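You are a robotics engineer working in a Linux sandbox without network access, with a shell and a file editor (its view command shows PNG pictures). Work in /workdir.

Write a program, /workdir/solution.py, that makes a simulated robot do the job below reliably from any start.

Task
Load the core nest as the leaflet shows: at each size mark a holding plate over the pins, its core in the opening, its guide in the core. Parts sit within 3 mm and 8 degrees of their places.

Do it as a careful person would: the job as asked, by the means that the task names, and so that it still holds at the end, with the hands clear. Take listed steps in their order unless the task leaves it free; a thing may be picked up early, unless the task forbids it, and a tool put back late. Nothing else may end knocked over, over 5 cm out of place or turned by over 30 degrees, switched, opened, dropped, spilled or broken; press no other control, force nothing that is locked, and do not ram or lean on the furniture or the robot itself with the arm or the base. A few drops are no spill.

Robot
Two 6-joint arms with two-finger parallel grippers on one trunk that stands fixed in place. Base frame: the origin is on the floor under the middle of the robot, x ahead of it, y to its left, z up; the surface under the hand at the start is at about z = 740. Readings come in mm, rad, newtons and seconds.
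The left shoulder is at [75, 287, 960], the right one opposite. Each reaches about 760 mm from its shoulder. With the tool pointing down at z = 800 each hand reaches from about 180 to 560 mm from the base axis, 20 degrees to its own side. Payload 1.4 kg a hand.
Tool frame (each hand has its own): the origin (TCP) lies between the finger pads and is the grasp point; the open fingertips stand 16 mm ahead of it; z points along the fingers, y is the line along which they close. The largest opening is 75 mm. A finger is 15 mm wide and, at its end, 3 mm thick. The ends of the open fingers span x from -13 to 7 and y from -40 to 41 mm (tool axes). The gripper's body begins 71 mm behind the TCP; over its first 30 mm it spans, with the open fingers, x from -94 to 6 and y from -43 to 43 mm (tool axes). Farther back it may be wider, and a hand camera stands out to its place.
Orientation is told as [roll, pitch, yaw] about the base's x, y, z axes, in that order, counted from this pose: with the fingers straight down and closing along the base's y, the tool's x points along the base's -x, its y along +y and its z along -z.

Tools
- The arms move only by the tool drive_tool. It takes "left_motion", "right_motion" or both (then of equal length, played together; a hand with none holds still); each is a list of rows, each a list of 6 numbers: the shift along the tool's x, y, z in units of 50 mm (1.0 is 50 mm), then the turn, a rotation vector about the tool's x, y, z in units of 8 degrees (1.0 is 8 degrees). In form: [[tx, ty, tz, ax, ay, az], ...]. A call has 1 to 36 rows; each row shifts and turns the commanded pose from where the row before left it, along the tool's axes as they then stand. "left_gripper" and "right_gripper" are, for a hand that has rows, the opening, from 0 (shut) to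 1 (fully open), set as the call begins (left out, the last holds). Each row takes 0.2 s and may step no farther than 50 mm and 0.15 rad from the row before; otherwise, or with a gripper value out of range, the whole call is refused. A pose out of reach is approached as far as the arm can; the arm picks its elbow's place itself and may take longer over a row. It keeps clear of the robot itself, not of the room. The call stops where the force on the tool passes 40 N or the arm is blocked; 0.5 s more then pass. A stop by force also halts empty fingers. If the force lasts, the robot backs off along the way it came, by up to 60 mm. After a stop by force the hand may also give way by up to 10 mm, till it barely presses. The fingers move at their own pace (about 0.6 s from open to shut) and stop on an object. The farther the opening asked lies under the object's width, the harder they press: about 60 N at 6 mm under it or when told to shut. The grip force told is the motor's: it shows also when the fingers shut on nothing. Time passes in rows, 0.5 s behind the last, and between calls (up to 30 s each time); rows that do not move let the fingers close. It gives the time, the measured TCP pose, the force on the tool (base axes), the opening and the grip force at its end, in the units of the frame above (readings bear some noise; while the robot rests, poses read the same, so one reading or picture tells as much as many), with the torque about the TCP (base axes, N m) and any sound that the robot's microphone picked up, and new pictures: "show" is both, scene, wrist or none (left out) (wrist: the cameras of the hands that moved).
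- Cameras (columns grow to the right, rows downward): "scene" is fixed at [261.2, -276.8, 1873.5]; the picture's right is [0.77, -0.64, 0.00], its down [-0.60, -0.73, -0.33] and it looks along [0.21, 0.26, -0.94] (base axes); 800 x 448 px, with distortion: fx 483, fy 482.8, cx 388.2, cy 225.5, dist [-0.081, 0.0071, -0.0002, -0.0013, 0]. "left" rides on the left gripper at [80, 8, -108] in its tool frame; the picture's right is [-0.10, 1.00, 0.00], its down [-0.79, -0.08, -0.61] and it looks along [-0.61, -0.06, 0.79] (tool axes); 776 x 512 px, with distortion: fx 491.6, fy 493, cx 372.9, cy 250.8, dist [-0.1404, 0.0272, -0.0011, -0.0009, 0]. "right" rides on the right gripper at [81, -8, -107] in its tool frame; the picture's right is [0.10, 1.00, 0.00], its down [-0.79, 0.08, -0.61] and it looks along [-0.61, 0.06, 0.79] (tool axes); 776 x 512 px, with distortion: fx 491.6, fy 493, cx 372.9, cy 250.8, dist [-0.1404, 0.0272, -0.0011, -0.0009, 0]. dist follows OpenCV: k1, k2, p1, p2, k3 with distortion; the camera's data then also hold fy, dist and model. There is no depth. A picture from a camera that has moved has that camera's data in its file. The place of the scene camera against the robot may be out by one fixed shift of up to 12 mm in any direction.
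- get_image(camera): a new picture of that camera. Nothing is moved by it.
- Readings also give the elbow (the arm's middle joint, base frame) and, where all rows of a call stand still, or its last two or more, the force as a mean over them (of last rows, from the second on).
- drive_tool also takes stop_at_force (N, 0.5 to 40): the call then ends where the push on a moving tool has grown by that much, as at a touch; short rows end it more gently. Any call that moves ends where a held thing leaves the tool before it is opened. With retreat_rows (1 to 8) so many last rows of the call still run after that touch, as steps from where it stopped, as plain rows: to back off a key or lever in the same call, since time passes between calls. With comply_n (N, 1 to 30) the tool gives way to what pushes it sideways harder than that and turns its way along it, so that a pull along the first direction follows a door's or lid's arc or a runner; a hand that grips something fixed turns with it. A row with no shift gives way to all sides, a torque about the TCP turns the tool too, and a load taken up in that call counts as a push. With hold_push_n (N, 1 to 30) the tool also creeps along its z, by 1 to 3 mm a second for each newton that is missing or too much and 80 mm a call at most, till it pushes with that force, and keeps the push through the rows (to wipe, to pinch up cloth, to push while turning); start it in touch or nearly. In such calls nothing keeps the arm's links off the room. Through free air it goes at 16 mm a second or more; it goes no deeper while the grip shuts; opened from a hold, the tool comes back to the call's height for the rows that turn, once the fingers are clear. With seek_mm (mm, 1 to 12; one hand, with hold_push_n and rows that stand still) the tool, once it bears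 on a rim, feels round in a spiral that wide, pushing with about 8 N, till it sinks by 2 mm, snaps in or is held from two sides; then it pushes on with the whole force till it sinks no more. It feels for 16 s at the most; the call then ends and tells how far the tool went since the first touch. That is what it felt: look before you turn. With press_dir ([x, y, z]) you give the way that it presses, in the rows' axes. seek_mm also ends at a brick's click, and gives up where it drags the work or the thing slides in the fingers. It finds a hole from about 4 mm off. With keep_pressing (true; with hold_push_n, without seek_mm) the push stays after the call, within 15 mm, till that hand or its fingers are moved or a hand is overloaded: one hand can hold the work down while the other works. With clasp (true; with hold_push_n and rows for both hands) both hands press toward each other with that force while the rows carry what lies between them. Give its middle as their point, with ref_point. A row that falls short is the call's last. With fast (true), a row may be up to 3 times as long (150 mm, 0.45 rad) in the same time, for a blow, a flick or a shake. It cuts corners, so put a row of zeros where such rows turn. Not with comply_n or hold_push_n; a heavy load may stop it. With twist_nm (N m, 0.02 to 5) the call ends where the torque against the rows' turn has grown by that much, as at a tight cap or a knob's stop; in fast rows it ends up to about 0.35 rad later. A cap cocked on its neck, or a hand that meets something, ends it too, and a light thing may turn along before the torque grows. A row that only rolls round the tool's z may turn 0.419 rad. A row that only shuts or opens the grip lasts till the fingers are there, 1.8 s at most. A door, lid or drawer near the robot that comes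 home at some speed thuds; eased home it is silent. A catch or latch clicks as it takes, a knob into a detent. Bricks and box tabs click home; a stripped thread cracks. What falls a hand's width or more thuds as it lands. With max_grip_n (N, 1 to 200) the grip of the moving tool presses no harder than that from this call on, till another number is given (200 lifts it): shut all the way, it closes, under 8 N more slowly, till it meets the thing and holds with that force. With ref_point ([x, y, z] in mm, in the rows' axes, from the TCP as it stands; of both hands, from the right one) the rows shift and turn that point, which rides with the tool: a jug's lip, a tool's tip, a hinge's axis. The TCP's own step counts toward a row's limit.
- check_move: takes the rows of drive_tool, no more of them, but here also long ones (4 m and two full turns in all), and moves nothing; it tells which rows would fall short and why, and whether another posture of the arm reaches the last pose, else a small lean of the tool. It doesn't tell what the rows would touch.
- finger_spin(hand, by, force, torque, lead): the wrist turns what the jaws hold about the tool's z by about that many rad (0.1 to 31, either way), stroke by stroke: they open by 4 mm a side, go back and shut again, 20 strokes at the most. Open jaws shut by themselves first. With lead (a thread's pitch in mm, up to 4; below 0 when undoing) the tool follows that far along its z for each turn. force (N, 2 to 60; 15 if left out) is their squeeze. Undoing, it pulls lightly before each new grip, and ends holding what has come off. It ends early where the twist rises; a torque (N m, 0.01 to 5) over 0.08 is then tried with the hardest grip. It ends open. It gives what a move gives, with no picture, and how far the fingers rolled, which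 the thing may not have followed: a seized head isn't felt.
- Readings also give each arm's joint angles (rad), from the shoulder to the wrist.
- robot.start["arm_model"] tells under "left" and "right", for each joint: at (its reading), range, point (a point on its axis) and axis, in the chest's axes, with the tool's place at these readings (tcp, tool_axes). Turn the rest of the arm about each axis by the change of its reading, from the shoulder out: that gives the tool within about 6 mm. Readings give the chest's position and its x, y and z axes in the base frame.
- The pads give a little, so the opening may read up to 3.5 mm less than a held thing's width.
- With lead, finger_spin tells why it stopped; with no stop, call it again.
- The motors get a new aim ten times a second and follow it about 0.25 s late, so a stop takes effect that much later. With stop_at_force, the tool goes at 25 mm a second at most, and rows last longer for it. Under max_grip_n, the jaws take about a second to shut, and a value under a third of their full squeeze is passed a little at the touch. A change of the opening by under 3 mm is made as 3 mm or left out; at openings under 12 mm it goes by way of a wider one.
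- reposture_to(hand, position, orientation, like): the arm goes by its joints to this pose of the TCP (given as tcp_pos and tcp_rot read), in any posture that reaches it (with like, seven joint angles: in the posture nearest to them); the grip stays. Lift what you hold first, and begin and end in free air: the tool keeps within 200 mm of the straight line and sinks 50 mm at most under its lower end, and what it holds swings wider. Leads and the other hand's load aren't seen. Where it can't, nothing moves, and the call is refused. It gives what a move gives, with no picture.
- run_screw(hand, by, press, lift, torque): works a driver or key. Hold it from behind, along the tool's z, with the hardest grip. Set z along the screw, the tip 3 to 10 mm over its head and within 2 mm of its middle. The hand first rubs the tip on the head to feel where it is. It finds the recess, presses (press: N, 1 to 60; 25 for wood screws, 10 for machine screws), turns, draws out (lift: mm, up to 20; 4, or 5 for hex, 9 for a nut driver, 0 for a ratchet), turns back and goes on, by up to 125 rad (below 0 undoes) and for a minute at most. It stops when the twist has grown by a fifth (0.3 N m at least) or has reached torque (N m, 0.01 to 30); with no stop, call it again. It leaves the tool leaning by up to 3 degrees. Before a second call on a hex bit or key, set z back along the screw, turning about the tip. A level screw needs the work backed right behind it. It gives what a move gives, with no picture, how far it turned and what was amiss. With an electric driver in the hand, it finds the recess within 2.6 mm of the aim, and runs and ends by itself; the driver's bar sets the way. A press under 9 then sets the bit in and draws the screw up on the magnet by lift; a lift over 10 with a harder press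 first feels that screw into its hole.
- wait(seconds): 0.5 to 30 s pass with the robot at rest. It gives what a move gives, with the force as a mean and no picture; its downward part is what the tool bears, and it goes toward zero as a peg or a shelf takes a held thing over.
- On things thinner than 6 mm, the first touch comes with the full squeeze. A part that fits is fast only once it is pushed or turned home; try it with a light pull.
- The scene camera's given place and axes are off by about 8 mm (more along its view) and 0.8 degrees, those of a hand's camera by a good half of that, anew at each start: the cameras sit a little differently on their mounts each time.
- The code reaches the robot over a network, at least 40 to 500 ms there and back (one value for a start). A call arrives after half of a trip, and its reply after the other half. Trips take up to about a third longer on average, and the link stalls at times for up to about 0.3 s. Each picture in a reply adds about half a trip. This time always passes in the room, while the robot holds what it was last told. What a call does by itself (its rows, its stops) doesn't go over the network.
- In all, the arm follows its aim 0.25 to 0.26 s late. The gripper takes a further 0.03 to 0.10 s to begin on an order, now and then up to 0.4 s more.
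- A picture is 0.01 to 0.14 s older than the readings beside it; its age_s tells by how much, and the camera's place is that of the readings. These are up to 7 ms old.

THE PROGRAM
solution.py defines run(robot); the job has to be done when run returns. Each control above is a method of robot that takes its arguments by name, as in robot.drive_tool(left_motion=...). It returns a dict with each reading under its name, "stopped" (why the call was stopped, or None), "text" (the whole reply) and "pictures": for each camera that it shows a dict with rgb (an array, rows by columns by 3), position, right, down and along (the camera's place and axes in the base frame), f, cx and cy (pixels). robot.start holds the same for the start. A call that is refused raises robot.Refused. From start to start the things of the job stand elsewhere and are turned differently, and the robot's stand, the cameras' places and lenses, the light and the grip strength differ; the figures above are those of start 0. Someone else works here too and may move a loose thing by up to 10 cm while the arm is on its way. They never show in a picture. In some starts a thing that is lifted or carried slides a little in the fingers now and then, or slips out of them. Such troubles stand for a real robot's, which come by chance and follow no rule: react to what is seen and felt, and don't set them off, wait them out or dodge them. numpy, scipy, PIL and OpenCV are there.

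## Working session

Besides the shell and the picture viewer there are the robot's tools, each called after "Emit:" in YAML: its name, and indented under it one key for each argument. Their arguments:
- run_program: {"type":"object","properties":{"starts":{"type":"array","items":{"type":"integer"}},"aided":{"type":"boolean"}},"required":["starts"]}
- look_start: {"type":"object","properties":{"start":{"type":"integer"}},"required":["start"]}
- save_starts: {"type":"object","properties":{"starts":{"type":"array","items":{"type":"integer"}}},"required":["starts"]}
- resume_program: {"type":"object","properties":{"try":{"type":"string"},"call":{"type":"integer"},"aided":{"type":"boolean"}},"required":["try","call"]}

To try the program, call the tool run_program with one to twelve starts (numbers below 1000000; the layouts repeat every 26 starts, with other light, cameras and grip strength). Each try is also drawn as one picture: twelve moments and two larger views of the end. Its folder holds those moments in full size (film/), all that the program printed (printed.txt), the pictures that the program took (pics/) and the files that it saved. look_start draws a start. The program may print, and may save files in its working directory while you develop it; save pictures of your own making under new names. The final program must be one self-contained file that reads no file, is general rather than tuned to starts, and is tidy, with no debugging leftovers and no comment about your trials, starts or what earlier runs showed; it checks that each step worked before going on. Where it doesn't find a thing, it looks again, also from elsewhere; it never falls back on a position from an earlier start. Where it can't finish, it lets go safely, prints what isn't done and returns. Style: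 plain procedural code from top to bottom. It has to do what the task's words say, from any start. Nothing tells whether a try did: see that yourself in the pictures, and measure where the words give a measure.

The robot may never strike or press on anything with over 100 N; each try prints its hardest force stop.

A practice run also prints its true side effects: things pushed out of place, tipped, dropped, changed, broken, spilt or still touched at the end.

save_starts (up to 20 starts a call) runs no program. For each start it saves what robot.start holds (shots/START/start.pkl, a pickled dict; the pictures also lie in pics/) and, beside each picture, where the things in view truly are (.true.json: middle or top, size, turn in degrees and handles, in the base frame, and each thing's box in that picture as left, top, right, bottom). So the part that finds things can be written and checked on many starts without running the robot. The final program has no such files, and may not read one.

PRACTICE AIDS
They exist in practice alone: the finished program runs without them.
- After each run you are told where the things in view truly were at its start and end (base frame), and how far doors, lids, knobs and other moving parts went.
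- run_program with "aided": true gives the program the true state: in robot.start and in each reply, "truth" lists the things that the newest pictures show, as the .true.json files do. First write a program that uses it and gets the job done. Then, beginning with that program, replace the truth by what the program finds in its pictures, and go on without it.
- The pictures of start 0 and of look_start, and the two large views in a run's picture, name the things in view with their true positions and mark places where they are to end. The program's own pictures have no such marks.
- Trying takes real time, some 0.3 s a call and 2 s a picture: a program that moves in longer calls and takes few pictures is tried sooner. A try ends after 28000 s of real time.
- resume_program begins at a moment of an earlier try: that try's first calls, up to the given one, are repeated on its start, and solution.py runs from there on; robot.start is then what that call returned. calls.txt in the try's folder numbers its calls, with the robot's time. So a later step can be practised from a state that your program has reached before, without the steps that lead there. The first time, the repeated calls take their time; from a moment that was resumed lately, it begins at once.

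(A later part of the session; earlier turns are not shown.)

```bash
cd /workdir && cat src/e_plan.py src/f_skills.py src/g_job.py
```

```text
# ---------------------------------------------------------------- planning a transfer

TIP_LEVEL = {"plate": 1.5, "core": 15.5, "guide": 26.5}  # the fingertips over a part's underside
LEANS = np.arange(0, 56, 4) * DEG
DRAG_LENGTH = 80.0
EASY_LEAN = 21 * DEG  # beyond it the camera sees a seat too flatly


def upright(T):
    return flat(T[:3, 3], yaw_of(T))


def base_of(name):
    """The thing that a part is seated on."""
    kind, size = name
    return NEST if kind == "plate" else (KINDS[KINDS.index(kind) - 1], size)


def seat_of(job, name):
    kind, size = name
    along = (size - 1) * PITCH if kind == "plate" else 0
    return job.things[base_of(name)] @ shift(along, 0, SEAT_Z[kind])


def ways_round(name, T):
    count = TURNS[name[0]]
    return [T @ flat((0, 0, 0), 2 * np.pi * turn / count) for turn in range(count)]


def grasps(name, lean):
    """The tool's poses, in a part's frame, for taking it: a plate by a wall, others centrally."""
    height = TIP_LEVEL[name[0]] + 7 * np.cos(lean) + 6.5 * abs(np.sin(lean))
    ways = [(0, 0)]
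    if name[0] == "plate":
        middle = PLATE_RADIUS - grip_width(name) / 2
        ways = grid((90 * DEG, 0), (middle, -middle))
    return [flat((0, 0, height), yaw) @ pose(tool_axes(0, lean), (0, aside, 0)) @ shift(z=-9)
            for yaw, aside in ways]


def easiest(job, arm, name, places, grasp):
    """Of these places and the ways round, the one that an arm holds a part at with least strain."""
    options = [(strain(arm, T @ grasp), T) for place in places for T in ways_round(name, place)]
    points = apply(grasp, gripper_points(grip_width(name) + 12))
    if points[:, 2].min() > 0.5:
        for cost, T in sorted(options, key=lambda option: option[0]):
            cost += strain(arm, lifted(T @ grasp, 35))
            if np.isfinite(cost) and clearance(job, apply(T, points), [name]) > 1.0:
                return cost, T
    return np.inf, None


def plan_transfer(job, name, source, places, most_lean=LEANS[-1]):
    """The most upright grasp that takes a part from its source to one of these places."""
    for lean in LEANS[LEANS <= most_lean]:
        plans = []
        for arm in job.arms:
            for grasp in grasps(name, lean):
                cost, start = easiest(job, arm, name, [source], grasp)
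                if np.isfinite(cost):
                    more, end = easiest(job, arm, name, places, grasp)
                    plans.append(SimpleNamespace(arm=arm, grasp=grasp, start=start, end=end,
                                                 lean=lean, cost=cost + more))
        best = min(plans, key=lambda plan: plan.cost, default=None)
        if best and np.isfinite(best.cost):
            return best
    return None


def free_spots(job, name):
    """Places on the table before the nest where a part can be set down for a new grasp."""
    spots = [upright(job.things[NEST]) @ flat((x, y, -NEST_HEIGHT), yaw * 2 * np.pi / TURNS[name[0]])
             for x, y, yaw in grid(range(-200, 201, 50), (-140, -175), (0, 1 / 3, 2 / 3))
             if yaw == 0 or name[0] != "guide"]
    return [spot for spot in spots if clearance(job, apply(spot, part_points(name)), [name]) > 18]


def choose_transfer(job, name, most_lean):
    """A plan that takes a part to its seat, or else to a spot from where that is easy."""
    source, seat = upright(job.things[name]), upright(seat_of(job, name))
    best = plan_transfer(job, name, seat, [seat])
    if best is None:
        return None
    plan = plan_transfer(job, name, source, [seat], max(EASY_LEAN, best.lean + 5 * DEG))
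    if plan:
        plan.seating = True
        return plan
    spots = [spot for spot in free_spots(job, name)
             if plan_transfer(job, name, spot, [seat], best.lean + 5 * DEG)]
    plan = plan_transfer(job, name, source, spots, most_lean)
    if plan:
        plan.seating = False
    return plan


def plan_drag(job, name):
    """A way to draw a far core nearer, with the shut fingertips lying on their side in its bore."""
    source = upright(job.things[name])
    arm = min(job.arms, key=lambda arm: np.linalg.norm(source[:3, 3] - arm.points[0]))
    bearing = np.arctan2(*(source[:3, 3] - arm.points[0])[1::-1])
    tip = source[:3, 3] + (0, 0, HEIGHT["core"] - 6)
    for lean, swerve, roll in grid(range(30, 67, 3), (0, 15, -15, 30, -30), (90, -90)) * DEG:
        axes = tool_axes(bearing + swerve, lean) @ rot([0, 0, roll])
        hook = pose(axes, tip - axes @ TIP)
        if not np.isfinite(strain(arm, hook) + strain(arm, lifted(hook, 35))):
            continue
        for turn in np.array([0, 15, -15, 30, -30, 45, -45]) * DEG:
            way = rot([0, 0, bearing + turn]) @ (-DRAG_LENGTH, 0, 0)
            points = np.vstack([apply(hook, gripper_points(0)), apply(source, part_points(name))])
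            swept = np.vstack([points + share * way for share in np.linspace(0.1, 1.1, 8)])
            if (abs(turn - swerve) < 20 * DEG and clearance(job, swept, [name]) > 8
                    and np.isfinite(strain(arm, shift(*way) @ hook))):
                return SimpleNamespace(arm=arm, hook=inv(source) @ hook, way=way)
    return None


# ---------------------------------------------------------------- seeing a part at close range

IN_HAND = np.array([3 * DEG, 3 * DEG, 4 * DEG, 3, 3, 3])  # how far a held part may have shifted


def refit(view, name, T, span, things):
    """Looks for a standing thing within this span of a pose. Gives its pose, or None."""
    start = best_match(view, name, [upright(T)], level_shifts(span, min(2, span / 4)), things)
    fit = fit_thing(view, name, start, things)
    return fit.pose if is_seen(name, fit) else None


def see(job, view, name, span):
    """Looks for a part near its known place. Notes where it is, or that it is not there."""
    T = refit(view, name, job.things[name], span, job.things)
    if T is None:
        lose(job, name)
    else:
        job.things[name] = T
    return T is not None


def see_held(job, arm, view, things):
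    """Measures how the held part sits in the fingers, also after it has slid in them."""
    name, T = arm.held, view.tool @ arm.in_hand
    fit = fit_thing(view, name, T, things, IN_HAND)
    if not is_seen(name, fit):
        swung = [about(view.tool[:3, 1], view.tool[:3, 3], angle) @ T
                 for angle in np.arange(-30, 31, 5) * DEG]
        slid = grid(np.arange(-14, 15, 1.5), [0], np.arange(-14, 15, 1.5)) @ view.tool[:3, :3].T
        fit = fit_thing(view, name, best_match(view, name, swung, slid, {}), things, IN_HAND)
    if is_seen(name, fit):
        arm.in_hand = inv(view.tool) @ fit.pose
    job.things[name] = view.tool @ arm.in_hand
    return is_seen(name, fit)


def seat_on(job, name, base):
    """A part's seat when its base is at this pose, the way round that the part now is."""
    seat = base @ inv(job.things[base_of(name)]) @ seat_of(job, name)
    turn = yaw_of(inv(seat) @ job.things[name])
    if name[0] != "guide":
        turn -= wrap(turn, 2 * np.pi / TURNS[name[0]])
    return seat @ flat((0, 0, 0), turn)


def is_seated(job, view, name):
    """Whether a picture shows a part down on its seat. If not, the part counts as lost."""
    base = job.things[base_of(name)]
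    job.things[name] = seat_on(job, name, base)
    seen = refit(view, base_of(name), base, 8, job.things)
    slack = 5.0 if seen is None or name[0] == "plate" else 2.5
    base = base if seen is None else seen
    seat = seat_on(job, name, base)
    T = refit(view, name, seat, slack, {**job.things, base_of(name): base})
    if T is not None and np.abs((inv(seat) @ T)[:3, 3]).max() < slack and tilt_of(T) < 4 * DEG:
        return True
    lose(job, name)
    return False


# ---------------------------------------------------------------- taking and placing

def draw_off(arm):
    move_to(arm, lifted(tool_pose(arm), 45))
    command_afresh(arm)


def release(job, arm):
    """Opens the fingers a little and draws them off upward."""
    job.things[arm.held], arm.held = tool_pose(arm) @ arm.in_hand, None
    relax(arm)
    set_fingers(arm, arm.opening + 10)
    draw_off(arm)


def pick(job, name, plan):
    """Takes a part and lifts it. Tells whether it is in the hand."""
    arm, grasp, kind = plan.arm, plan.grasp, name[0]
    depth = HEIGHT[kind] - TIP_LEVEL[kind]
    take_turn(job, arm)
    job.things[name] = plan.start
    travel(job, arm, lifted(plan.start @ grasp, depth + 35), grip_width(name) + 14)
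    if not see(job, look(arm), name, 14):
        return False
    move_to(arm, lifted(upright(job.things[name]) @ grasp, depth + 10), 4)
    if not see(job, look(arm), name, 4):
        return False
    goal = upright(job.things[name]) @ grasp
    move_to(arm, lifted(goal, depth + 4), 3)
    move_to(arm, goal, 2.5)
    arm.in_hand = inv(tool_pose(arm)) @ job.things[name]
    arm.in_hand[1, 3] = inv(grasp)[1, 3]  # the fingers centre it
    set_fingers(arm, 0)
    if not is_holding(arm, name):
        set_fingers(arm, max(arm.opening, grip_width(name)) + 10)
        draw_off(arm)
        lose(job, name)
        return False
    arm.held = name
    move_to(arm, lifted(tool_pose(arm), 25), 8)
    see_held(job, arm, look(arm), {})
    return True


def drag(job, name, plan):
    """Draws a core over the table toward the robot."""
    arm = plan.arm
    take_turn(job, arm)
    travel(job, arm, lifted(upright(job.things[name]) @ plan.hook, 45), 0)
    if see(job, look(arm), name, 14):
        hook = upright(job.things[name]) @ plan.hook
        move_to(arm, lifted(hook, 14), 3)
        move_to(arm, hook)
        arm.pressing = 6.0
        move_to(arm, shift(*plan.way) @ hook, pace=0.3)
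        arm.pressing = 0.0
        relax(arm)
        job.things[name] = shift(*(tool_pose(arm) - hook)[:2, 3]) @ job.things[name]
        draw_off(arm)
        lose(job, name)


def set_down(job, arm, place):
    """Puts the held part on the table."""
    name, goal = arm.held, place @ inv(arm.in_hand)
    travel(job, arm, lifted(goal, 20))
    move_to(arm, lifted(goal, -6), pace=0.25)
    release(job, arm)
    see(job, look(arm), name, 10)


def sight_seat(job, arm, base, span):
    """Sees the held part and its base in one picture. Gives the base's pose and the seat."""
    name, view = arm.held, look(arm)
    see_held(job, arm, view, {base_of(name): base})
    seen = refit(view, base_of(name), base, span, job.things)
    base = base if seen is None else seen
    return base, seat_on(job, name, base)


def held_from(arm, seat):
    """Where the held part is, counted from its seat."""
    return (inv(seat) @ tool_pose(arm) @ arm.in_hand)[:3, 3]


def lower_onto(arm, seat, rim):
    """Lines the held part up over the rim in small steps, then lowers it all the way."""
    goal = seat @ inv(arm.in_hand)
    for _ in range(4):
        for height in (8, 3):
            move_to(arm, lifted(goal, rim + height))
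        if np.hypot(*held_from(arm, seat)[:2]) < 1.3:
            break
    move_to(arm, lifted(goal, -6), pace=0.2)


def insert(job, arm, end):
    """Steers the held part onto its seat and lets go. Tells whether it got there."""
    name = arm.held
    rim = RIM_Z[name[0]] - SEAT_Z[name[0]]
    travel(job, arm, lifted(end @ inv(arm.in_hand), rim + 25))
    base = job.things[base_of(name)]
    for _ in range(3):
        base, seat = sight_seat(job, arm, base, 10)
        move_to(arm, lifted(seat @ inv(arm.in_hand), rim + 12), 4)
        base, seat = sight_seat(job, arm, base, 4)
        lower_onto(arm, seat, rim)
        base, seat = sight_seat(job, arm, base, 4)
        if held_from(arm, seat)[2] > 3:
            play(arm, STILL, hold_push_n=10, seek_mm=4, press_dir=(-tool_pose(arm)[2, :3]).tolist())
            base, seat = sight_seat(job, arm, base, 4)
        if held_from(arm, seat)[2] <= 3:
            release(job, arm)
            return is_seated(job, look(arm), name)
        move_to(arm, lifted(tool_pose(arm), 25))
    return False


# ---------------------------------------------------------------- the job

PARTS = [(kind, size) for kind in KINDS for size in range(3)]


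def get_ready(job):
    """Finds the nest, calibrates both arms by it and looks for the parts."""
    for arm in job.arms:
        calibrate_camera(job, arm)
    if not (search_nest(job) and all(calibrate_arm(job, arm) for arm in job.arms)):
        return False
    survey(job, PARTS[3:])
    survey(job, PARTS[:3])
    return True


def clear_hand(job):
    """Gets the working hand empty and clear after a step that went wrong."""
    arm = job.working
    name, arm.pressing = arm.held, 0.0
    if name and is_holding(arm, name):
        spot = easiest(job, arm, name, free_spots(job, name), inv(arm.in_hand))[1]
        if spot is not None:
            return set_down(job, arm, spot)
    if name:
        release(job, arm)
        lose(job, name)
    else:
        draw_off(arm)


def bring_nearer(job, name):
    """Takes the next step toward seating a part. Tells whether it is then seated."""
    plan = choose_transfer(job, name, 36 * DEG)
    if plan is None and name[0] == "core":
        pull = plan_drag(job, name)
        if pull:
            drag(job, name, pull)
            return False
    plan = plan or choose_transfer(job, name, LEANS[-1])
    if plan is None:
        lose(job, name)
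    elif pick(job, name, plan):
        if not plan.seating:
            set_down(job, plan.arm, plan.end)
        elif insert(job, plan.arm, plan.end):
            return True
    return False


def load(job, name):
    """Brings one part to its seat, by as many steps as it takes. Tells whether it is there."""
    for _ in range(12):
        try:
            if job.working.held:
                clear_hand(job)
            if name not in job.things and survey(job, [name]):
                return False
            if bring_nearer(job, name):
                return True
        except Mishap:
            clear_hand(job)
    return False


def work(job):
    if not get_ready(job):
        return
    for name in PARTS:
        if (base_of(name) == NEST or base_of(name) in job.seated) and load(job, name):
            job.seated.append(name)


def run(robot):
    job = SimpleNamespace(arms=[make_arm(robot, hand) for hand in HANDS], working=None,
                          things={}, last_places={}, seated=[])
    work(job)
    if job.working:
        park(job, job.working)
    for kind, size in PARTS:
        if (kind, size) not in job.seated:
            print(f"Not done: the {SIZES[size]} {kind} is not seated.")
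```

```bash
cd /workdir && cat dev/debug.py dev/x7.py dev/lib.py; cat build.sh; ls; ls dev tmp | head -150
```

```text
# ================================================================ development only
import pickle, time, traceback
np.set_printoptions(precision=1, suppress=True, linewidth=200)
LOG = []; STATE = SimpleNamespace(call=0, t=0.0, view=0, quiet=0, job=None)
NOTES = open('notes.txt', 'w')
def say(*a):
    print('[%d %.0fs]' % (STATE.call, STATE.t), *a, flush=True, file=NOTES)
    if str(a[0]).startswith(('NOT', 'SURVEY', 'PICK', 'END', '!')): print('[%d]' % STATE.call, ' '.join(map(str, a))[:130], flush=True)
def fmt(T): return None if T is None else '%s yaw %.1f tilt %.1f' % (T[:3, 3], yaw_of(T) / DEG, tilt_of(T) / DEG)
def lastq(name):
    f = [l for l in LOG[-40:] if l[0] == 'fit' and l[2] == name]
    return 'q %.2f/%d' % f[-1][-2:] if f else 'q -'
class Spy:
    def __init__(self, robot): self.robot = robot; self.start = robot.start; self.Refused = robot.Refused
    def __getattr__(self, name):
        def call(**kw):
            r = getattr(self.robot, name)(**kw)
            STATE.call += 1; STATE.t = r.get('time', STATE.t)
            for p in (r.get('pictures') or {}).values(): p['call'] = STATE.call
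            LOG.append(('call', STATE.call, name, dict(kw), {k: v for k, v in r.items() if k != 'pictures'}))
            extra = [l for l in r['text'].split('\n') if l and not l.startswith(('left', 'right', 'chest', 'time', 'stops so'))]
            if name != 'get_image' and (extra or r.get('stopped')): say('NOTE', name, extra)
            return r
        return call
def hook(name):
    def deco(f):
        orig = globals()[name]; globals()[name] = lambda *a, **k: f(orig, *a, **k)
    return deco
@hook('make_view')
def _(orig, picture, tool, mount, opening):
    v = orig(picture, tool, mount, opening); STATE.view += 1; v.id = STATE.view
    LOG.append(('view', v.id, picture.get('call', 0), 'left' if mount[1, 3] > 0 else 'right', {k: x for k, x in picture.items() if k != 'rgb'}, tool, mount, opening))
    return v
@hook('fit_thing')
def _(orig, view, name, T, things, *a, **k):
    f = orig(view, name, T, things, *a, **k)
    LOG.append(('fit', view.id, name, T, dict(things), a, k, f.pose, f.quality, f.count))
    return f
@hook('drive')
def _(orig, arm, path, *a, **k):
    q0 = arm.joints; r = orig(arm, path, *a, **k)
    LOG.append(('drive', STATE.call, arm.hand, q0, np.array(path), arm.joints, arm.command, sag(arm, arm.joints), arm.held, tool_pose(arm)[:3, 3] - tool_pose(arm, path[-1])[:3, 3]))
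    return r
@hook('find_fingers')
def _(orig, arm, picture):
    m, q = orig(arm, picture); say('fingers', arm.hand, m[:3, 3], '%.2f' % q); return m, q
@hook('calibrate_arm')
def _(orig, job, arm):
    STATE.job = job; r = orig(job, arm); e = arm.errors
    gaps = np.array([untwist(inv(job.things[NEST]) @ tool_pose(arm, j) @ n) for j, n in arm.sightings])
    say('calibrated', arm.hand, len(gaps), 'rms', np.sqrt((gaps[:, 3:] ** 2).mean(0)), 'errors', e[:3], e[3:11] / DEG, e[11:], 'nest', job.things[NEST][:2, 3]); return r
@hook('spot_parts')
def _(orig, job, view, names):
    found = orig(job, view, names)
    for n in found:
        q = [l for l in LOG if l[0] == 'fit' and l[7] is job.things[n]]
        say('spotted', n, fmt(job.things[n]), 'q %.2f/%d' % q[-1][-2:] if q else '')
    return found
@hook('survey')
def _(orig, job, names):
    r = orig(job, names)
    if r: say('SURVEY MISSED', r)
    return r
@hook('choose_transfer')
def _(orig, job, name, most):
    p = orig(job, name, most); say('PLAN', name, p and (p.arm.hand, round(p.lean / DEG), p.seating)); return p
@hook('plan_drag')
def _(orig, job, name):
    p = orig(job, name); say('DRAG', name, fmt(job.things[name]), p and (p.arm.hand, 'lean %.0f' % (np.arccos(-p.hook[2, 2]) / DEG), p.way)); return p
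@hook('see')
def _(orig, job, view, name, span):
    r = orig(job, view, name, span)
    if not r: say('NOT SEEN', name, span, lastq(name))
    return r
@hook('see_held')
def _(orig, job, arm, view, things):
    before = arm.in_hand; r = orig(job, arm, view, things); d = untwist(arm.in_hand @ inv(before)); d[3:] = arm.in_hand[:3, 3] - before[:3, 3]
    if not r: say('HELD NOT SEEN', lastq(arm.held))
    elif np.abs(d[3:]).max() > 2.5 or np.abs(d[:3]).max() > 3 * DEG: say('HELD SHIFTED', d[3:], d[:3] / DEG, lastq(arm.held))
    return r
@hook('pick')
def _(orig, job, name, plan):
    r = orig(job, name, plan)
    if r: d = untwist(plan.grasp @ plan.arm.in_hand); say('  picked', plan.arm.opening, d[3:], d[:3] / DEG, lastq(name))
    else: say('PICK FAILED', plan.arm.opening)
    return r
@hook('sight_seat')
def _(orig, job, arm, base, span):
    base, seat = orig(job, arm, base, span); name = arm.held
    d = untwist(inv(seat) @ job.things[name]); R = seat[:3, :3]
    say('  off', R @ d[3:], R @ d[:3] / DEG, lastq(name), lastq(base_of(name)), 'base', base[:3, 3] - job.things[base_of(name)][:3, 3], 'F', arm.reply[arm.hand + '_wrist_force'])
    return base, seat
@hook('lower_onto')
def _(orig, arm, seat, rim):
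    n = len(LOG); orig(arm, seat, rim)
    D = [l[-1] for l in LOG[n:] if l[0] == 'drive']; say('  steps', len(D), *D[-2:])
@hook('is_seated')
def _(orig, job, view, name):
    r = orig(job, view, name); F = {l[2]: l for l in LOG if l[0] == 'fit' and l[1] == view.id}
    d = ''
    if base_of(name) in F and name in F:
        g = inv(F[base_of(name)][7] @ inv(job.things[base_of(name)]) @ seat_of(job, name)) @ F[name][7]; d = '%s tilt %.1f' % (g[:3, 3], tilt_of(g) / DEG)
    say('SEATED' if r else 'NOT SEATED', name, d, lastq(name), lastq(base_of(name))); return r
@hook('run')
def _(orig, robot):
    try: orig(Spy(robot))
    except Exception: traceback.print_exc(file=__import__('sys').stdout)
    say('END cpu %.0f' % time.process_time())
    pickle.dump(LOG, open('log.pkl', 'wb'))
@hook('work')
def _(orig, job):
    arm = job.arms[1]
    for a in job.arms: command_afresh(a); park(job, a)
    f = lambda v: ' '.join('%4.0f' % x for x in v * 1e3)
    for x in (480, 330):
        goal = pose(tool_axes(0.3, 0), (x, -170, 880)); travel(job, arm, goal, 20); command_afresh(arm)
        q0 = np.array(arm.reply['right_joint angles'])[JOINTS]; p0 = np.array(arm.reply['right_tcp_pos'])
        def show(tag, r): say(tag, f(np.array(r['right_joint angles'])[JOINTS] - q0), np.array(r['right_tcp_pos']) - p0)
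        for k in range(5): show('still', arm.robot.drive_tool(right_motion=[[0.] * 6] * 2))
        for k in range(2): show('wait ', arm.robot.wait(seconds=1))
        for k in range(6): show('tiny ', arm.robot.drive_tool(right_motion=[[0., 0, 0.002 * (-1) ** k, 0, 0, 0]]))
        for k in range(6): show('roll ', arm.robot.drive_tool(right_motion=[[0., 0, 0, 0, 0, 0.2 * (-1) ** k]]))
        for k in range(6): show('z .5 ', arm.robot.drive_tool(right_motion=[[0., 0, 0.01 * (-1) ** k, 0, 0, 0]]))
        for k in range(16): show('z+1  ', arm.robot.drive_tool(right_motion=[[0., 0, 0.02, 0, 0, 0]]))
        take_readings(arm, arm.robot.wait(seconds=1)); command_afresh(arm)
import pickle,glob,sys,time,json,os
exec(''.join(open(f).read() for f in sorted(glob.glob('/workdir/src/*.py'))))
np.set_printoptions(precision=1, suppress=True, linewidth=200)
def load(run):
    run=run if run.startswith('runs') else 'runs/'+run
    L=pickle.load(open(run+'/log.pkl','rb')); return run,L
def get_view(run,L,vid=None,call=None):
    for l in L:
        if l[0]=='view' and (l[1]==vid or l[2]==call): rec=l
    _,i,c,hand,pic,tool,mount,op=rec
    pic=dict(pic); shots=[l[1] for l in L if l[0]=='call' and (l[2]=='get_image' or l[3].get('show'))]
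    files=[f for f in sorted(glob.glob(run+'/pics/*.png'),key=lambda f:int(os.path.basename(f).split('_')[0])) if '/000_' not in f]
    pic['rgb']=cv2.imread(files[shots.index(c)] if c else f'{run}/pics/000_{hand}.png')[...,::-1].copy()
    v=make_view(pic,tool,mount,op); v.id=i; v.call=c; v.hand=hand; return v
def draw(view,fits,scale=2,box=None,gain=None):
    im=view.picture['rgb'][...,::-1].astype(np.float32); im=np.clip(im*(gain or 170/np.percentile(im,85)),0,255).astype(np.uint8)
    im=cv2.resize(im,None,fx=scale,fy=scale,interpolation=cv2.INTER_CUBIC)
    for name,T,things,foot in fits:
        e=visible_edges(view,name,T,things,foot)
        if not len(e): continue
        px,n,off,found=measure_edges(view,T,e,3)
        for p,o,f in zip(px,off,found):
            col=(0,255,0) if f and abs(o)<.7 else (0,200,255) if f else (0,0,255)
            cv2.circle(im,tuple(np.round((p+.5)*scale*16-8).astype(int)),int(16*1.2),col,-1,cv2.LINE_AA,4)
    if box: im=im[box[1]*scale:box[3]*scale,box[0]*scale:box[2]*scale]
    im=im.copy(); cv2.putText(im,'call %d'%view.call,(5,15),0,0.5,(0,255,255),1)
    return im
def last_fits(L,vid,minq=0):
    F={}
    for l in L:
        if l[0]=='fit' and l[1]==vid and l[8]>=minq: F[l[2]]=(l[2],l[7],l[4],l[6].get('with_foot',l[5][1] if len(l[5])>1 else True))
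    return list(F.values())
def tile(ims,cols,out):
    h=max(i.shape[0] for i in ims); w=max(i.shape[1] for i in ims)
    ims=[cv2.copyMakeBorder(i,0,h-i.shape[0],0,w-i.shape[1],0) for i in ims]
    while len(ims)%cols: ims.append(np.zeros_like(ims[0]))
    cv2.imwrite(out,np.vstack([np.hstack(ims[k:k+cols]) for k in range(0,len(ims),cols)]))
#!/bin/sh
cd /workdir; cat src/*.py dev/debug.py "$@" > solution.py; python3 -m py_compile solution.py
__pycache__
build.sh
dev
old
pics
runs
shots
solution.py
src
start0
tmp
dev:
base.py
calls.py
debug.py
e1.py
e2.py
e3.py
lag.py
lib.py
mont.py
notes.sh
show.py
vis.py
x1.py
x2.py
x3.py
x4.py
x5.py
x6.py
x7.py

tmp:
V.pkl
a.png
b.png
bias.py
c.png
f1.py
f2.py
f3.py
fr.py
g1.py
g2.py
g3.py
g4.py
gfit.py
gfit2.py
h1.py
h2.py
h3.py
h4.py
ins.py
k1.pkl
k1.py
k2.py
kp.py
lay.py
lay2.py
leaf.py
m0.png
m12.png
m18.png
m24.png
m6.png
mont.py
n.txt
o1.txt
o2.txt
r1.py
reach.py
s1.py
s2.py
st2.py
steps.py
t1.py
t2.py
t3.py
t4.py
t5.py
top.py
tr.py
```

View /workdir/start0/pics/000_scene.png

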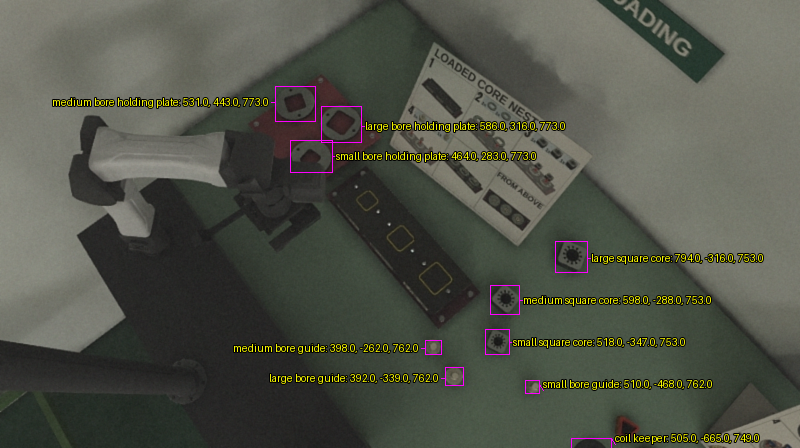

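```bash
cd /workdir && ls runs | tail -30; ls runs/015_start8 | head; cat dev/notes.sh; W=170 dev/notes.sh 014_start0 0 1000 | head -150; nproc; free -g
```

```text
009_start12
010_start4
011_start4
011_start7
012_start4
012_start7
013_start0
013_start21
014_start0
014_start21
015_start1
015_start10
015_start11
015_start13
015_start15
015_start18
015_start23
015_start25
015_start38
015_start6
015_start8
015_start9
016_start15
016_start18
016_start25
016_start6
016_start8
016_start9
017_start18
018_start18
calls.txt
film
film.png
log.pkl
notes.txt
pics
printed.txt
solution.py
#!/bin/sh
# notes.sh RUN from to
awk -v a=${2:-0} -v b=${3:-9999} '{n=substr($1,2)+0} n>=a && n<=b' /workdir/runs/$1/notes.txt | grep -v "NOTE [a-z_]* \['stops so far" | cut -c1-${W:-210}
2
               total        used        free      shared  buff/cache   available
Mem:               3           0           3           0           0           3
Swap:              0           0           0awk: fatal: cannot open file `/workdir/runs/014_start0/notes.txt' for reading: No such file or directory
```

```bash
cd /workdir && W=170 dev/notes.sh 015_start13 0 1000 | head -130; cat runs/015_start13/printed.txt | tail; cat tmp/ins.py
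```

```text
[3 4s] fingers left [  83.6    7.8 -109.9] 0.35
[3 4s] fingers left [  84.     7.8 -110.3] 0.45
[6 10s] fingers right [  82.8  -10.9 -104.7] 0.81
[6 10s] fingers right [  91.    -8.1 -118.1] 0.41
[21 53s] calibrated left 6 rms [0.8 0.6 0.9] errors [-12.8   8.8   2.2] [-0.1  0.6 -0.7 -3.4 -2.5  0.  -0.  -3.4] [ 0.3 -3.2 -1.8] nest [502.   18.7]
[34 87s] calibrated right 6 rms [0.5 0.8 0.5] errors [-12.2   9.4   1.4] [-1.9  0.3 -0.1 -2.   0.2  0.6  0.3 -2.2] [-1.6 -1.9 -1.7] nest [502.   18.7]
[36 91s] spotted ('core', 0) [ 519.9 -437.7  738. ] yaw 74.7 tilt 0.3 q 0.92/145
[36 91s] spotted ('guide', 0) [ 446.7 -356.6  738.4] yaw -0.0 tilt 0.3 q 0.84/90
[36 91s] spotted ('guide', 1) [ 409.  -249.1  739.5] yaw -0.0 tilt 0.5 q 0.92/49
[36 91s] spotted ('guide', 2) [ 326.8 -205.7  739.3] yaw 0.0 tilt 0.1 q 0.78/86
[38 97s] spotted ('core', 1) [ 530.8 -252.6  739.4] yaw 85.3 tilt 0.2 q 0.99/144
[40 101s] spotted ('core', 2) [ 627.3 -273.   737.6] yaw 38.1 tilt 0.4 q 0.98/144
[43 109s] spotted ('plate', 0) [466.  331.8 767.5] yaw 100.4 tilt 0.4 q 0.94/166
[43 109s] spotted ('plate', 1) [502.2 472.5 768.2] yaw 77.5 tilt 0.4 q 0.98/168
[43 109s] spotted ('plate', 2) [572.5 377.5 767.1] yaw 114.4 tilt 0.3 q 0.93/87
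[43 109s] PLAN ('plate', 0) ('left', 0, True)
[52 130s]   picked 29.9 [-0.  -0.1  1.2] [ 0.3 -0.4  0.2] q 0.87/122
[54 135s]   off [-0.3  0.6 38.3] [0.1 0.  0.1] q 0.85/123 q 0.78/63 base [-2.4  0.6  0.7] F [-0.3, 1.1, -5.0]
[56 138s]   off [-2.2  1.4 26.9] [0.5 0.3 0. ] q 0.82/123 q 0.83/59 base [-2.9 -0.2  0.9] F [0.2, 1.6, -4.1]
[65 157s]   steps 9 [ 1.1 -0.   3.1] [0.  1.4 6.3]
[66 157s]   off [-0.2 -0.1  0.8] [ 0.1 -0.2  0.2] q 0.79/122 q 0.56/45 base [-2.6  1.4  0.9] F [-0.5, 0.5, -2.1]
[71 165s] SEATED ('plate', 0) [ 0.4 -0.2  0. ] tilt 0.9 q 0.86/140 q 0.75/85
[71 165s] PLAN ('plate', 1) ('left', 16, True)
[80 184s]   picked 26.2 [0.1 1.6 0.6] [ 0.   0.3 -0. ] q 0.89/132
[82 190s]   off [-1.7  0.4 38.9] [ 0.7  0.5 -0.3] q 0.72/132 q 0.94/87 base [-0.9 -0.8 -0.1] F [-2.4, 1.7, -5.0]
[84 193s]   off [ 0.3 -1.3 30.7] [-0.  -0.4 -0.2] q 0.72/132 q 0.87/84 base [-0.4  0.1  0.2] F [3.0, -1.0, -3.2]
[91 208s]   steps 7 [-0.3  1.   2. ] [-1.   0.3  6.8]
[92 208s]   off [-0.4  0.3  1.3] [-0.1  0.1 -0. ] q 0.73/130 q 0.91/81 base [-1.   0.1 -0.3] F [-1.7, 0.2, 0.0]
[97 217s] SEATED ('plate', 1) [-0.3 -0.6  1.5] tilt 0.4 q 0.79/158 q 0.84/102
[97 217s] PLAN ('plate', 2) ('left', 0, False)
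[106 238s]   picked 21.9 [-1.  -0.   0.4] [ 0.5 -0.6  0.2] q 0.95/122
[114 262s] PLAN ('plate', 2) ('right', 0, True)
[124 285s]   picked 21.9 [ 1.4  0.  -0. ] [ 0.2  0.7 -0.1] q 0.85/117
[126 291s] HELD NOT SEEN q 0.66/117
[126 291s]   off [ 1.8  1.9 40.4] [-1.1  0.4  0.1] q 0.66/117 q 0.80/49 base [-2.4 -3.8 -0.4] F [4.1, 1.2, -2.6]
[128 294s] HELD NOT SEEN q 0.66/117
[128 294s]   off [ 0.5  1.  29.5] [-0.  -0.2  0.1] q 0.66/117 q 0.91/33 base [-2.3 -4.1 -0.6] F [1.5, 1.1, -3.7]
[131 301s]   steps 3 [ 0.8  0.  -0.4] [-1.5  1.   8.9]
[132 301s]   off [-1.5  1.5  2.8] [0.1 0.3 0.2] q 0.77/117 q 0.78/40 base [-2.  -4.5 -1.6] F [-1.0, -0.5, 2.2]
[137 310s] SEATED ('plate', 2) [-4.  -1.5  3.7] tilt 0.8 q 0.80/143 q 0.64/56
[137 310s] PLAN ('core', 0) ('right', 0, False)
[146 328s]   picked 41.8 [-0.1  0.   2.1] [ 0.1 -0.1  0.1] q 0.77/115
[154 351s] PLAN ('core', 0) ('left', 0, True)
[164 374s]   picked 41.8 [-0.2  0.   1.8] [ 0.3  0.3 -0. ] q 0.85/115
[166 380s]   off [ 3.   2.9 32.5] [ 0.5 -0.3  0.5] q 0.83/115 q 0.81/94 base [-2.8 -0.4  0.5] F [4.3, -1.0, -2.2]
[168 383s]   off [ 0.4  2.3 22.5] [ 0.2  0.1 -0.1] q 0.80/115 q 0.82/93 base [-3.4 -2.2  0.4] F [0.4, 0.6, -1.5]
[171 390s]   steps 3 [-0.6  0.3 -2.2] [-0.6  0.4  5.8]
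[172 390s]   off [-0.5  0.3  0.3] [-0.1  0.1 -0.1] q 0.86/98 q 0.78/106 base [-3.5 -2.1  0. ] F [0.9, 1.1, 2.7]
[177 398s] SEATED ('core', 0) [-0.3 -0.3  0.2] tilt 0.2 q 0.99/117 q 0.73/117
[177 398s] PLAN ('core', 1) ('right', 28, True)
[187 422s]   picked 49.8 [-0.2 -0.1  0.6] [-0.2  0.1 -0.2] q 0.92/118
[189 427s]   off [-1.2  3.1 31.8] [0.2 0.3 0.3] q 0.79/117 q 0.81/97 base [-0.5 -2.2  2.6] F [-4.5, -3.6, -3.6]
[191 430s]   off [-1.3  0.5 18.6] [-0.3  0.   0.2] q 0.69/118 q 0.74/106 base [ 0.4 -3.3  2.4] F [0.8, 1.2, -2.1]
[194 436s]   steps 3 [-0.1 -0.5 -0.4] [-0.2 -0.2  5.6]
[195 436s]   off [-0.  -0.2  0.2] [-0.  -0.   0.1] q 0.83/99 q 0.70/107 base [ 0.1 -3.3  1.8] F [0.1, 1.2, 0.7]
[200 444s] SEATED ('core', 1) [0.2 0.1 0.2] tilt 0.1 q 0.92/117 q 0.65/103
[200 444s] PLAN ('core', 2) ('right', 36, False)
[210 465s]   picked 57.6 [-0.5 -0.2 -1.4] [-0.5 -0.  -0.1] q 0.79/121
[218 486s] PLAN ('core', 2) ('right', 0, True)
[227 506s]   picked 57.8 [0.1 0.  1. ] [0.1 0.3 0.2] q 0.82/118
[229 513s]   off [ 4.2  2.  35.6] [-0.7  0.  -0. ] q 0.72/118 q 0.75/96 base [-3.3 -2.4  1. ] F [0.1, 0.3, -2.8]
[231 516s]   off [-0.3  1.2 21.1] [ 0.2  0.  -0.1] q 0.69/118 q 0.71/87 base [-3.6 -2.4  0.9] F [0.8, 0.4, -4.1]
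[234 522s]   steps 3 [-0.3 -0.3 -1.9] [-0.4  0.9  5.6]
[235 522s]   off [-0.5  0.9 -0.4] [0.2 0.2 0.2] q 0.87/101 q 0.63/101 base [-3.6 -2.4  0.9] F [1.1, -0.5, 1.3]
[240 531s] SEATED ('core', 2) [0.2 0.2 0.3] tilt 0.2 q 0.99/117 q 0.70/110
[240 531s] PLAN ('guide', 0) ('right', 0, False)
[249 551s]   picked 14.6 [ 0.7 -0.   2.9] [ 0.3 -0.5  0. ] q 0.90/68
[256 568s] PLAN ('guide', 0) ('left', 0, True)
[266 589s] HELD SHIFTED [-0.  -0.1 -2.6] [ 0.5 -0.  -0. ] q 0.82/68
[266 589s]   picked 14.6 [-0.5 -0.1  3.1] [-0.1  0.4  0.1] q 0.82/68
[268 595s]   off [ 3.7  1.2 42.8] [-0.1  0.1  0. ] q 0.79/68 q 0.98/93 base [-3.2  0.7  0.9] F [0.8, 0.3, -0.6]
[270 598s]   off [ 0.6  1.9 31.5] [-0.1  0.   0. ] q 0.74/68 q 1.00/83 base [-3.8 -1.1  0.9] F [4.9, -1.8, -0.7]
[273 604s]   steps 3 [-0.9  0.  -1.3] [-0.2 -1.1  7.1]
[274 604s] HELD NOT SEEN q 0.63/43
[274 604s]   off [-0.1 -1.1  1.8] [-0.1  0.   0. ] q 0.63/43 q 0.94/50 base [-3.9 -1.2  0.2] F [1.0, -0.5, 5.2]
[279 613s] SEATED ('guide', 0) [-0.5 -0.1  0.5] tilt 0.5 q 0.68/74 q 0.87/82
[279 613s] PLAN ('guide', 1) ('right', 28, True)
[290 636s]   picked 14.6 [ 0.7 -0.1  0.9] [ 0.1 -0.2 -0. ] q 0.78/86
[292 642s]   off [-0.6  2.  40.9] [-2.  2. -0.] q 0.63/87 q 1.00/101 base [-0.8 -1.2  2.1] F [-4.2, -3.5, -1.3]
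[294 645s]   off [-1.7  1.6 30. ] [-0.7 -0.3 -0. ] q 0.73/88 q 0.99/86 base [ 0.8 -2.9  2.9] F [3.5, 3.4, 0.7]
[297 652s]   steps 3 [-0.8 -0.4  0. ] [0.2 0.1 5. ]
[298 652s]   off [0.1 0.2 0.8] [ 2.3 -0.9  0. ] q 0.90/49 q 0.83/66 base [ 0.5 -3.   1.6] F [0.1, -0.1, 4.7]
[303 660s] SEATED ('guide', 1) [-0.  -0.5 -0. ] tilt 0.1 q 0.83/76 q 0.89/72
[303 660s] PLAN ('guide', 2) ('right', 0, True)
[312 677s]   picked 14.6 [1.  0.1 1.4] [0.3 0.1 0. ] q 0.87/69
[314 684s]   off [ 3.8 -0.2 44.2] [-0.2  0.4  0. ] q 0.75/69 q 0.98/82 base [-4.2 -1.5  0.1] F [-4.0, -1.2, -0.7]
[316 687s]   off [-0.1 -0.6 29.5] [-0.1 -0.1 -0. ] q 0.76/70 q 0.99/76 base [-4.5 -1.   1.3] F [8.3, 1.8, 0.0]
[319 694s]   steps 3 [0.8 0.4 0.6] [-0.   0.4  5. ]
[320 694s]   off [0.2 0.3 0.3] [-0.6 -0.4 -0. ] q 0.85/48 q 0.93/67 base [-4.4 -1.1  0.2] F [1.8, -0.4, 4.4]
[325 703s] SEATED ('guide', 2) [ 0.   0.1 -0.5] tilt 0.2 q 0.78/81 q 0.83/92
[326 709s] END cpu 24
[326] END cpu 24
import re,glob,sys
for f in sorted(sum([glob.glob('/workdir/runs/%s_start*/notes.txt'%a) for a in sys.argv[1:]],[])):
    name=None; first=True; out=[]
    for l in open(f):
        m=re.search(r"PLAN \('(\w+)', (\d)\) \('(\w+)', (\d+)",l)
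        if m: name=m.group(1)[0]+m.group(2)+m.group(3)[0]+m.group(4); first=True
        m=re.search(r"\[(\d+) .*steps (\d+) \[(.*?)\] \[(.*?)\]",l)
        if m and first:
            a=[float(x) for x in m.group(3).split()]; b=[float(x) for x in m.group(4).split()]
            if b[2]>9: out.append('BLOCK %s@%s n%s %s %s'%(name,m.group(1),m.group(2),a,b))
            else: out.append('%s:%s'%(name,m.group(2)))
            first=False
    print(f.split('/')[-2],' '.join(o for o in out if o[0]!='B'))
    for o in out:
        if o[0]=='B': print('     ',o)
```

```bash
cd /workdir && cat dev/x6.py; cat shots/0/*scene*.true.json 2>/dev/null | head -120; ls shots/0 shots/0/pics
```

```text
def jacobian(arm, point):
    poses = [tool_pose(arm, arm.joints + step) for step in np.eye(7, 6) * 1e-3]
    return np.array([np.r_[rotvec(T[:3, :3] @ poses[6][:3, :3].T), apply(T, point) - apply(poses[6], point)] for T in poses[:6]]).T / 1e-3
def nudge(arm, goal, point, free, zw=1.0, centre=False):
    T = tool_pose(arm); W = np.array([8, 8, 50, 1, 1, zw])
    e = np.r_[rotvec(goal[:3, :3] @ T[:3, :3].T), apply(goal, point) - apply(T, point)]
    dq = np.zeros(6); J = jacobian(arm, point)
    dq[free] = np.linalg.lstsq(W[:, None] * J[:, free], W * e, rcond=None)[0]
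    drive(arm, [arm.joints + dq], pace=0.4)
def centre(arm):
    lag = arm.command - sag(arm, arm.joints) - arm.joints
    c = arm.command.copy(); c[1] -= np.sign(lag[1]) * min(abs(lag[1]) + 0.004, FRICTION[1])
    rows = rows_through(arm, [arm.command, c], 0.4); arm.command = c; play(arm, rows)
R = []
def trial(job, arm, goal, point, v):
    err = lambda: apply(tool_pose(arm), point) - apply(goal, point)
    tilt = lambda: np.linalg.norm(rotvec(goal[:3, :3] @ tool_pose(arm)[:3, :3].T)[:2]) / DEG
    rec = []; note = lambda k: rec.append((k, err(), tilt(), STATE.call))
    move_to(arm, lifted(goal, 25)); move_to(arm, lifted(goal, 12))
    if v == 0:
        for _ in range(4):
            for h in (8, 3): move_to(arm, lifted(goal, h))
            if np.hypot(*err()[:2]) < 1.3: break
        note('s'); move_to(arm, lifted(goal, -4), pace=0.2); note('d')
    else:
        move_to(arm, lifted(goal, 6)); note('s')
        if v >= 2: centre(arm); note('c')
        for _ in range(12):
            e = err()
            if np.hypot(*e[:2]) > 0.9: nudge(arm, goal, point, [0, 3, 4, 5], 0.0); note('w')
            else: nudge(arm, lifted(goal, e[2] - (3 if v < 3 else 5)), point, [0, 2, 3, 4, 5]); note('d')
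            if err()[2] < -3: break
    R.append((arm.hand, arm.held, v, rec))
@hook('work')
def _(orig, job):
    for a in job.arms: calibrate_camera(job, a)
    arm = job.arms[0]; search_nest(job); calibrate_arm(job, arm); survey(job, PARTS[:1])
    name = PARTS[0]; plan = choose_transfer(job, name, 36 * DEG); pick(job, name, plan)
    seat = upright(seat_of(job, name))
    try:
        for dx in (0, -40):
            end = easiest(job, arm, name, [shift(dx, 0, 55) @ seat], plan.grasp)[1]
            goal = end @ inv(arm.in_hand); travel(job, arm, lifted(goal, 30))
            for v in (0, 1, 2, 3) * 2: trial(job, arm, goal, arm.in_hand[:3, 3], v)
        clear_hand(job)
    except Mishap: pass
    arm.held = None
    arm = job.arms[1]; take_turn(job, arm)
    for lean, x in ((0, 480), (28, 570)):
        goal = pose(tool_axes(0.3, lean * DEG), (x, -170, 880)); travel(job, arm, lifted(goal, 30), 20)
        for v in (0, 1, 2, 3) * 2: trial(job, arm, goal, np.array([0, 0, 35.]), v)
    pickle.dump(R, open('trials.pkl', 'wb'))
shots/0:
pics
start.pkl

shots/0/pics:
000_left.json
000_left.png
000_left.true.json
000_right.json
000_right.png
000_right.true.json
000_scene.json
000_scene.png
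000_scene.true.json
```

```bash
cd /workdir && grep -h "" /dev/null; for f in runs/*/notes.txt; do grep -H "NOTE\|HELD SHIFTED" $f | grep -v "stops so far'\]\|seek\|felt" | cut -c1-200; done | sed 's#runs/##; s#/notes.txt##' | head -70; python3 tmp/ins.py 015
```

```text
015_start1:[54 129s] HELD SHIFTED [-0.6 -0.   3. ] [ 0.5 -0.7  0.4] q 0.83/123
015_start1:[117 257s] NOTE drive_tool ['the left forearm leant on something, up to 16 N']
015_start1:[119 259s] NOTE drive_tool ['the left forearm leant on something, up to 15 N']
015_start1:[121 261s] NOTE drive_tool ['the left forearm leant on something, up to 20 N']
015_start1:[123 264s] NOTE drive_tool ['the left forearm leant on something, up to 21 N']
015_start1:[125 266s] NOTE drive_tool ['the left forearm leant on something, up to 23 N']
015_start1:[126 268s] NOTE drive_tool ['the left forearm leant on something, up to 23 N']
015_start1:[127 269s] NOTE drive_tool ['the left forearm leant on something, up to 21 N']
015_start1:[128 272s] NOTE drive_tool ['the left forearm leant on something, up to 21 N']
015_start1:[130 275s] NOTE drive_tool ['the left forearm leant on something, up to 22 N', 'stops so far: 1', "stopped in row 7 (right hand): the arm was blocked (arm near the robot's bo
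015_start1:[131 278s] NOTE drive_tool ['stops so far: 1']
015_start1:[132 280s] NOTE reposture_to ['stops so far: 1']
015_start1:[133 285s] NOTE drive_tool ['stops so far: 1']
015_start1:[135 288s] NOTE drive_tool ['stops so far: 1']
015_start1:[137 290s] NOTE drive_tool ['stops so far: 1']
015_start1:[138 292s] NOTE drive_tool ['stops so far: 1']
015_start1:[139 293s] NOTE drive_tool ['stops so far: 1']
015_start1:[140 296s] NOTE drive_tool ['stops so far: 1']
015_start1:[142 302s] NOTE drive_tool ['stops so far: 1']
015_start1:[144 304s] NOTE drive_tool ['stops so far: 1']
015_start1:[146 307s] NOTE drive_tool ['stops so far: 1']
015_start1:[147 308s] NOTE drive_tool ['stops so far: 1']
015_start1:[148 311s] NOTE drive_tool ['stops so far: 1']
015_start1:[150 329s] NOTE drive_tool ['the right tool went since the first touch: [-0.4, 1.1, -3.7]', 'stops so far: 1']
015_start1:[152 332s] NOTE drive_tool ['stops so far: 1']
015_start1:[154 335s] NOTE drive_tool ['stops so far: 1']
015_start1:[155 337s] NOTE drive_tool ['stops so far: 1']
015_start1:[156 339s] NOTE drive_tool ['stops so far: 1']
015_start1:[157 342s] NOTE drive_tool ['stops so far: 1']
015_start1:[158 344s] NOTE drive_tool ['stops so far: 1']
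015_start1:[160 347s] NOTE drive_tool ['stops so far: 1']
015_start1:[161 348s] NOTE drive_tool ['stops so far: 1']
015_start1:[162 351s] NOTE drive_tool ['stops so far: 1']
015_start1:[163 352s] NOTE drive_tool ['stops so far: 1']
015_start1:[164 354s] NOTE drive_tool ['stops so far: 1']
015_start1:[165 356s] NOTE drive_tool ['stops so far: 1']
015_start1:[166 360s] NOTE drive_tool ['stops so far: 1']
015_start1:[168 362s] NOTE drive_tool ['stops so far: 1']
015_start1:[169 364s] NOTE drive_tool ['stops so far: 1']
015_start1:[170 367s] NOTE drive_tool ['stops so far: 1']
015_start1:[171 368s] NOTE reposture_to ['stops so far: 1']
015_start1:[173 376s] NOTE drive_tool ['stops so far: 1']
015_start1:[174 378s] NOTE drive_tool ['stops so far: 1']
015_start1:[176 380s] NOTE drive_tool ['the left forearm leant on something, up to 6 N', 'stops so far: 1']
015_start1:[177 381s] NOTE drive_tool ['the left forearm leant on something, up to 8 N', 'stops so far: 1']
015_start1:[178 389s] NOTE drive_tool ['the left forearm leant on something, up to 7 N', 'stops so far: 1']
015_start1:[179 392s] NOTE drive_tool ['stops so far: 1']
015_start1:[180 400s] NOTE drive_tool ['the left forearm leant on something, up to 22 N', 'stops so far: 1']
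015_start1:[181 405s] NOTE drive_tool ['the left forearm leant on something, up to 8 N', 'stops so far: 1']
015_start1:[182 413s] NOTE drive_tool ['the left forearm leant on something, up to 23 N', 'stops so far: 1']
015_start1:[183 418s] NOTE drive_tool ['the left forearm leant on something, up to 7 N', 'stops so far: 1']
015_start1:[184 426s] NOTE drive_tool ['the left forearm leant on something, up to 26 N', 'stops so far: 1']
015_start1:[185 431s] NOTE drive_tool ['the left forearm leant on something, up to 8 N', 'stops so far: 1']
015_start1:[186 439s] NOTE drive_tool ['the left forearm leant on something, up to 24 N', 'stops so far: 1']
015_start1:[187 444s] NOTE drive_tool ['the left forearm leant on something, up to 7 N', 'stops so far: 1']
015_start1:[189 452s] NOTE drive_tool ['the left forearm leant on something, up to 24 N', 'stops so far: 1']
015_start1:[190 457s] NOTE drive_tool ['the left forearm leant on something, up to 11 N', 'stops so far: 1']
015_start1:[191 465s] NOTE drive_tool ['the left forearm leant on something, up to 22 N', 'stops so far: 1']
015_start1:[192 470s] NOTE drive_tool ['the left forearm leant on something, up to 13 N', 'stops so far: 1']
015_start1:[193 478s] NOTE drive_tool ['the left forearm leant on something, up to 25 N', 'stops so far: 1']
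015_start1:[194 483s] NOTE drive_tool ['the left forearm leant on something, up to 11 N', 'stops so far: 1']
015_start1:[195 491s] NOTE drive_tool ['the left forearm leant on something, up to 24 N', 'stops so far: 1']
015_start1:[196 496s] NOTE drive_tool ['the left forearm leant on something, up to 12 N', 'stops so far: 1']
015_start1:[197 504s] NOTE drive_tool ['the left forearm leant on something, up to 25 N', 'stops so far: 1']
015_start1:[198 509s] NOTE drive_tool ['the left forearm leant on something, up to 6 N', 'stops so far: 1']
015_start1:[199 517s] NOTE drive_tool ['the left forearm leant on something, up to 23 N', 'stops so far: 1']
015_start1:[200 522s] NOTE drive_tool ['the left forearm leant on something, up to 14 N', 'stops so far: 1']
015_start1:[201 530s] NOTE drive_tool ['the left forearm leant on something, up to 31 N', 'stops so far: 1']
015_start1:[202 535s] NOTE drive_tool ['the left forearm leant on something, up to 8 N', 'stops so far: 1']
015_start1:[203 543s] NOTE drive_tool ['the left forearm leant on something, up to 29 N', 'stops so far: 1']
015_start1 p0l0:3
      BLOCK p1r12@148 n3 [-0.2, -1.1, -0.4] [2.3, 2.2, 19.2]
015_start10 p0l0:7 p1l0:3 p2r0:3 c0l0:9 c0l0:3 c1l0:3 c2r16:3 g0l0:3 g1l0:7 g2r0:3
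      BLOCK c2r16@331 n9 [1.8, 1.5, -0.0] [2.9, 2.2, 13.5]
015_start11 p0l12:3 c0r20:3 g0r20:5
015_start13 p0l0:9 p1l16:7 p2r0:3 c0l0:3 c1r28:3 c2r0:3 g0l0:3 g1r28:3 g2r0:3
015_start15 p2r0:3 c1r0:3 c2r0:3 g0r20:7 g1r0:3 g2r0:3
      BLOCK p0l12@72 n9 [1.9, -1.9, 1.2] [5.2, -3.7, 20.7]
      BLOCK p1r0@142 n9 [1.8, 0.7, -0.1] [4.5, 0.9, 19.9]
      BLOCK c0r20@244 n3 [-1.0, 0.2, -2.6] [0.4, -1.2, 9.6]
015_start18 p0l0:7 p1l24:3 c0l16:3 c1l28:9 g0l16:3 g1r32:5
      BLOCK p2r0@147 n7 [0.6, 0.9, -0.9] [4.6, 1.1, 18.7]
      BLOCK c1r32@294 n9 [1.4, 1.0, -0.9] [2.6, 2.3, 14.7]
      BLOCK c1l28@342 n5 [0.8, -0.6, 0.1] [5.4, -2.7, 13.6]
015_start23 p0l0:3 p1l16:3 p2r0:3 c0l0:3 c1l0:3 g0l0:7 g1l0:3 g2r0:3
      BLOCK c2r0@302 n7 [0.9, 0.7, 1.2] [0.1, 0.6, 10.6]
015_start25 c2r0:3 g0l0:7 g2r0:3
      BLOCK p0l0@66 n9 [0.9, -0.1, 1.0] [3.5, -1.6, 19.5]
      BLOCK p1l16@106 n5 [-0.4, -0.2, 0.4] [1.2, -2.1, 18.5]
      BLOCK p2r0@227 n3 [0.9, 0.4, -0.5] [2.8, -0.1, 19.2]
      BLOCK c0l0@275 n9 [2.0, -0.8, 0.6] [3.4, -2.0, 14.8]
015_start38 p1l8:3 p2l0:9 c0l0:3 c1l0:3 g0l0:3 g0l0:3 g1l0:5 g2l0:3
      BLOCK p0l0@60 n3 [0.6, -0.5, 0.4] [3.6, -1.5, 15.8]
      BLOCK p2l0@143 n9 [1.4, -2.1, -1.5] [2.1, -1.2, 19.7]
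      BLOCK p2l0@202 n3 [1.0, -0.2, -0.2] [2.7, -1.1, 20.8]
      BLOCK c2l0@405 n7 [0.6, -0.2, 1.2] [-0.1, -1.5, 9.1]
015_start6 p0l4:9 p2r0:9 c0l12:5 g0l0:9 g1r0:3 g1r0:9 g2r0:3
      BLOCK p1r0@136 n9 [0.9, 0.8, 0.3] [3.5, 1.7, 19.5]
      BLOCK c1r0@270 n9 [2.1, 1.5, 2.1] [4.0, 2.4, 13.4]
      BLOCK c2r0@356 n7 [0.3, -0.3, -0.6] [0.4, 0.8, 12.6]
      BLOCK g1r0@495 n3 [-1.1, 0.9, -1.8] [0.1, -0.6, 23.0]
015_start8 p0l0:3 p1l20:3 p2r0:3 c0l0:3 c1r16:3 c2r0:3 g0l0:3 g0l0:5 g1r16:9 g2r0:7
015_start9 p0l0:3 p1l16:7 c0l0:3 c1r16:3 g0l0:3 g1r20:3
      BLOCK p2r4@136 n9 [2.2, 1.2, 0.3] [4.2, 1.0, 21.4]
      BLOCK c0l0@237 n9 [3.1, -2.3, 0.5] [4.2, -2.8, 14.0]
      BLOCK c0l0@304 n3 [-0.1, -0.6, -1.2] [2.3, -1.1, 13.4]
```

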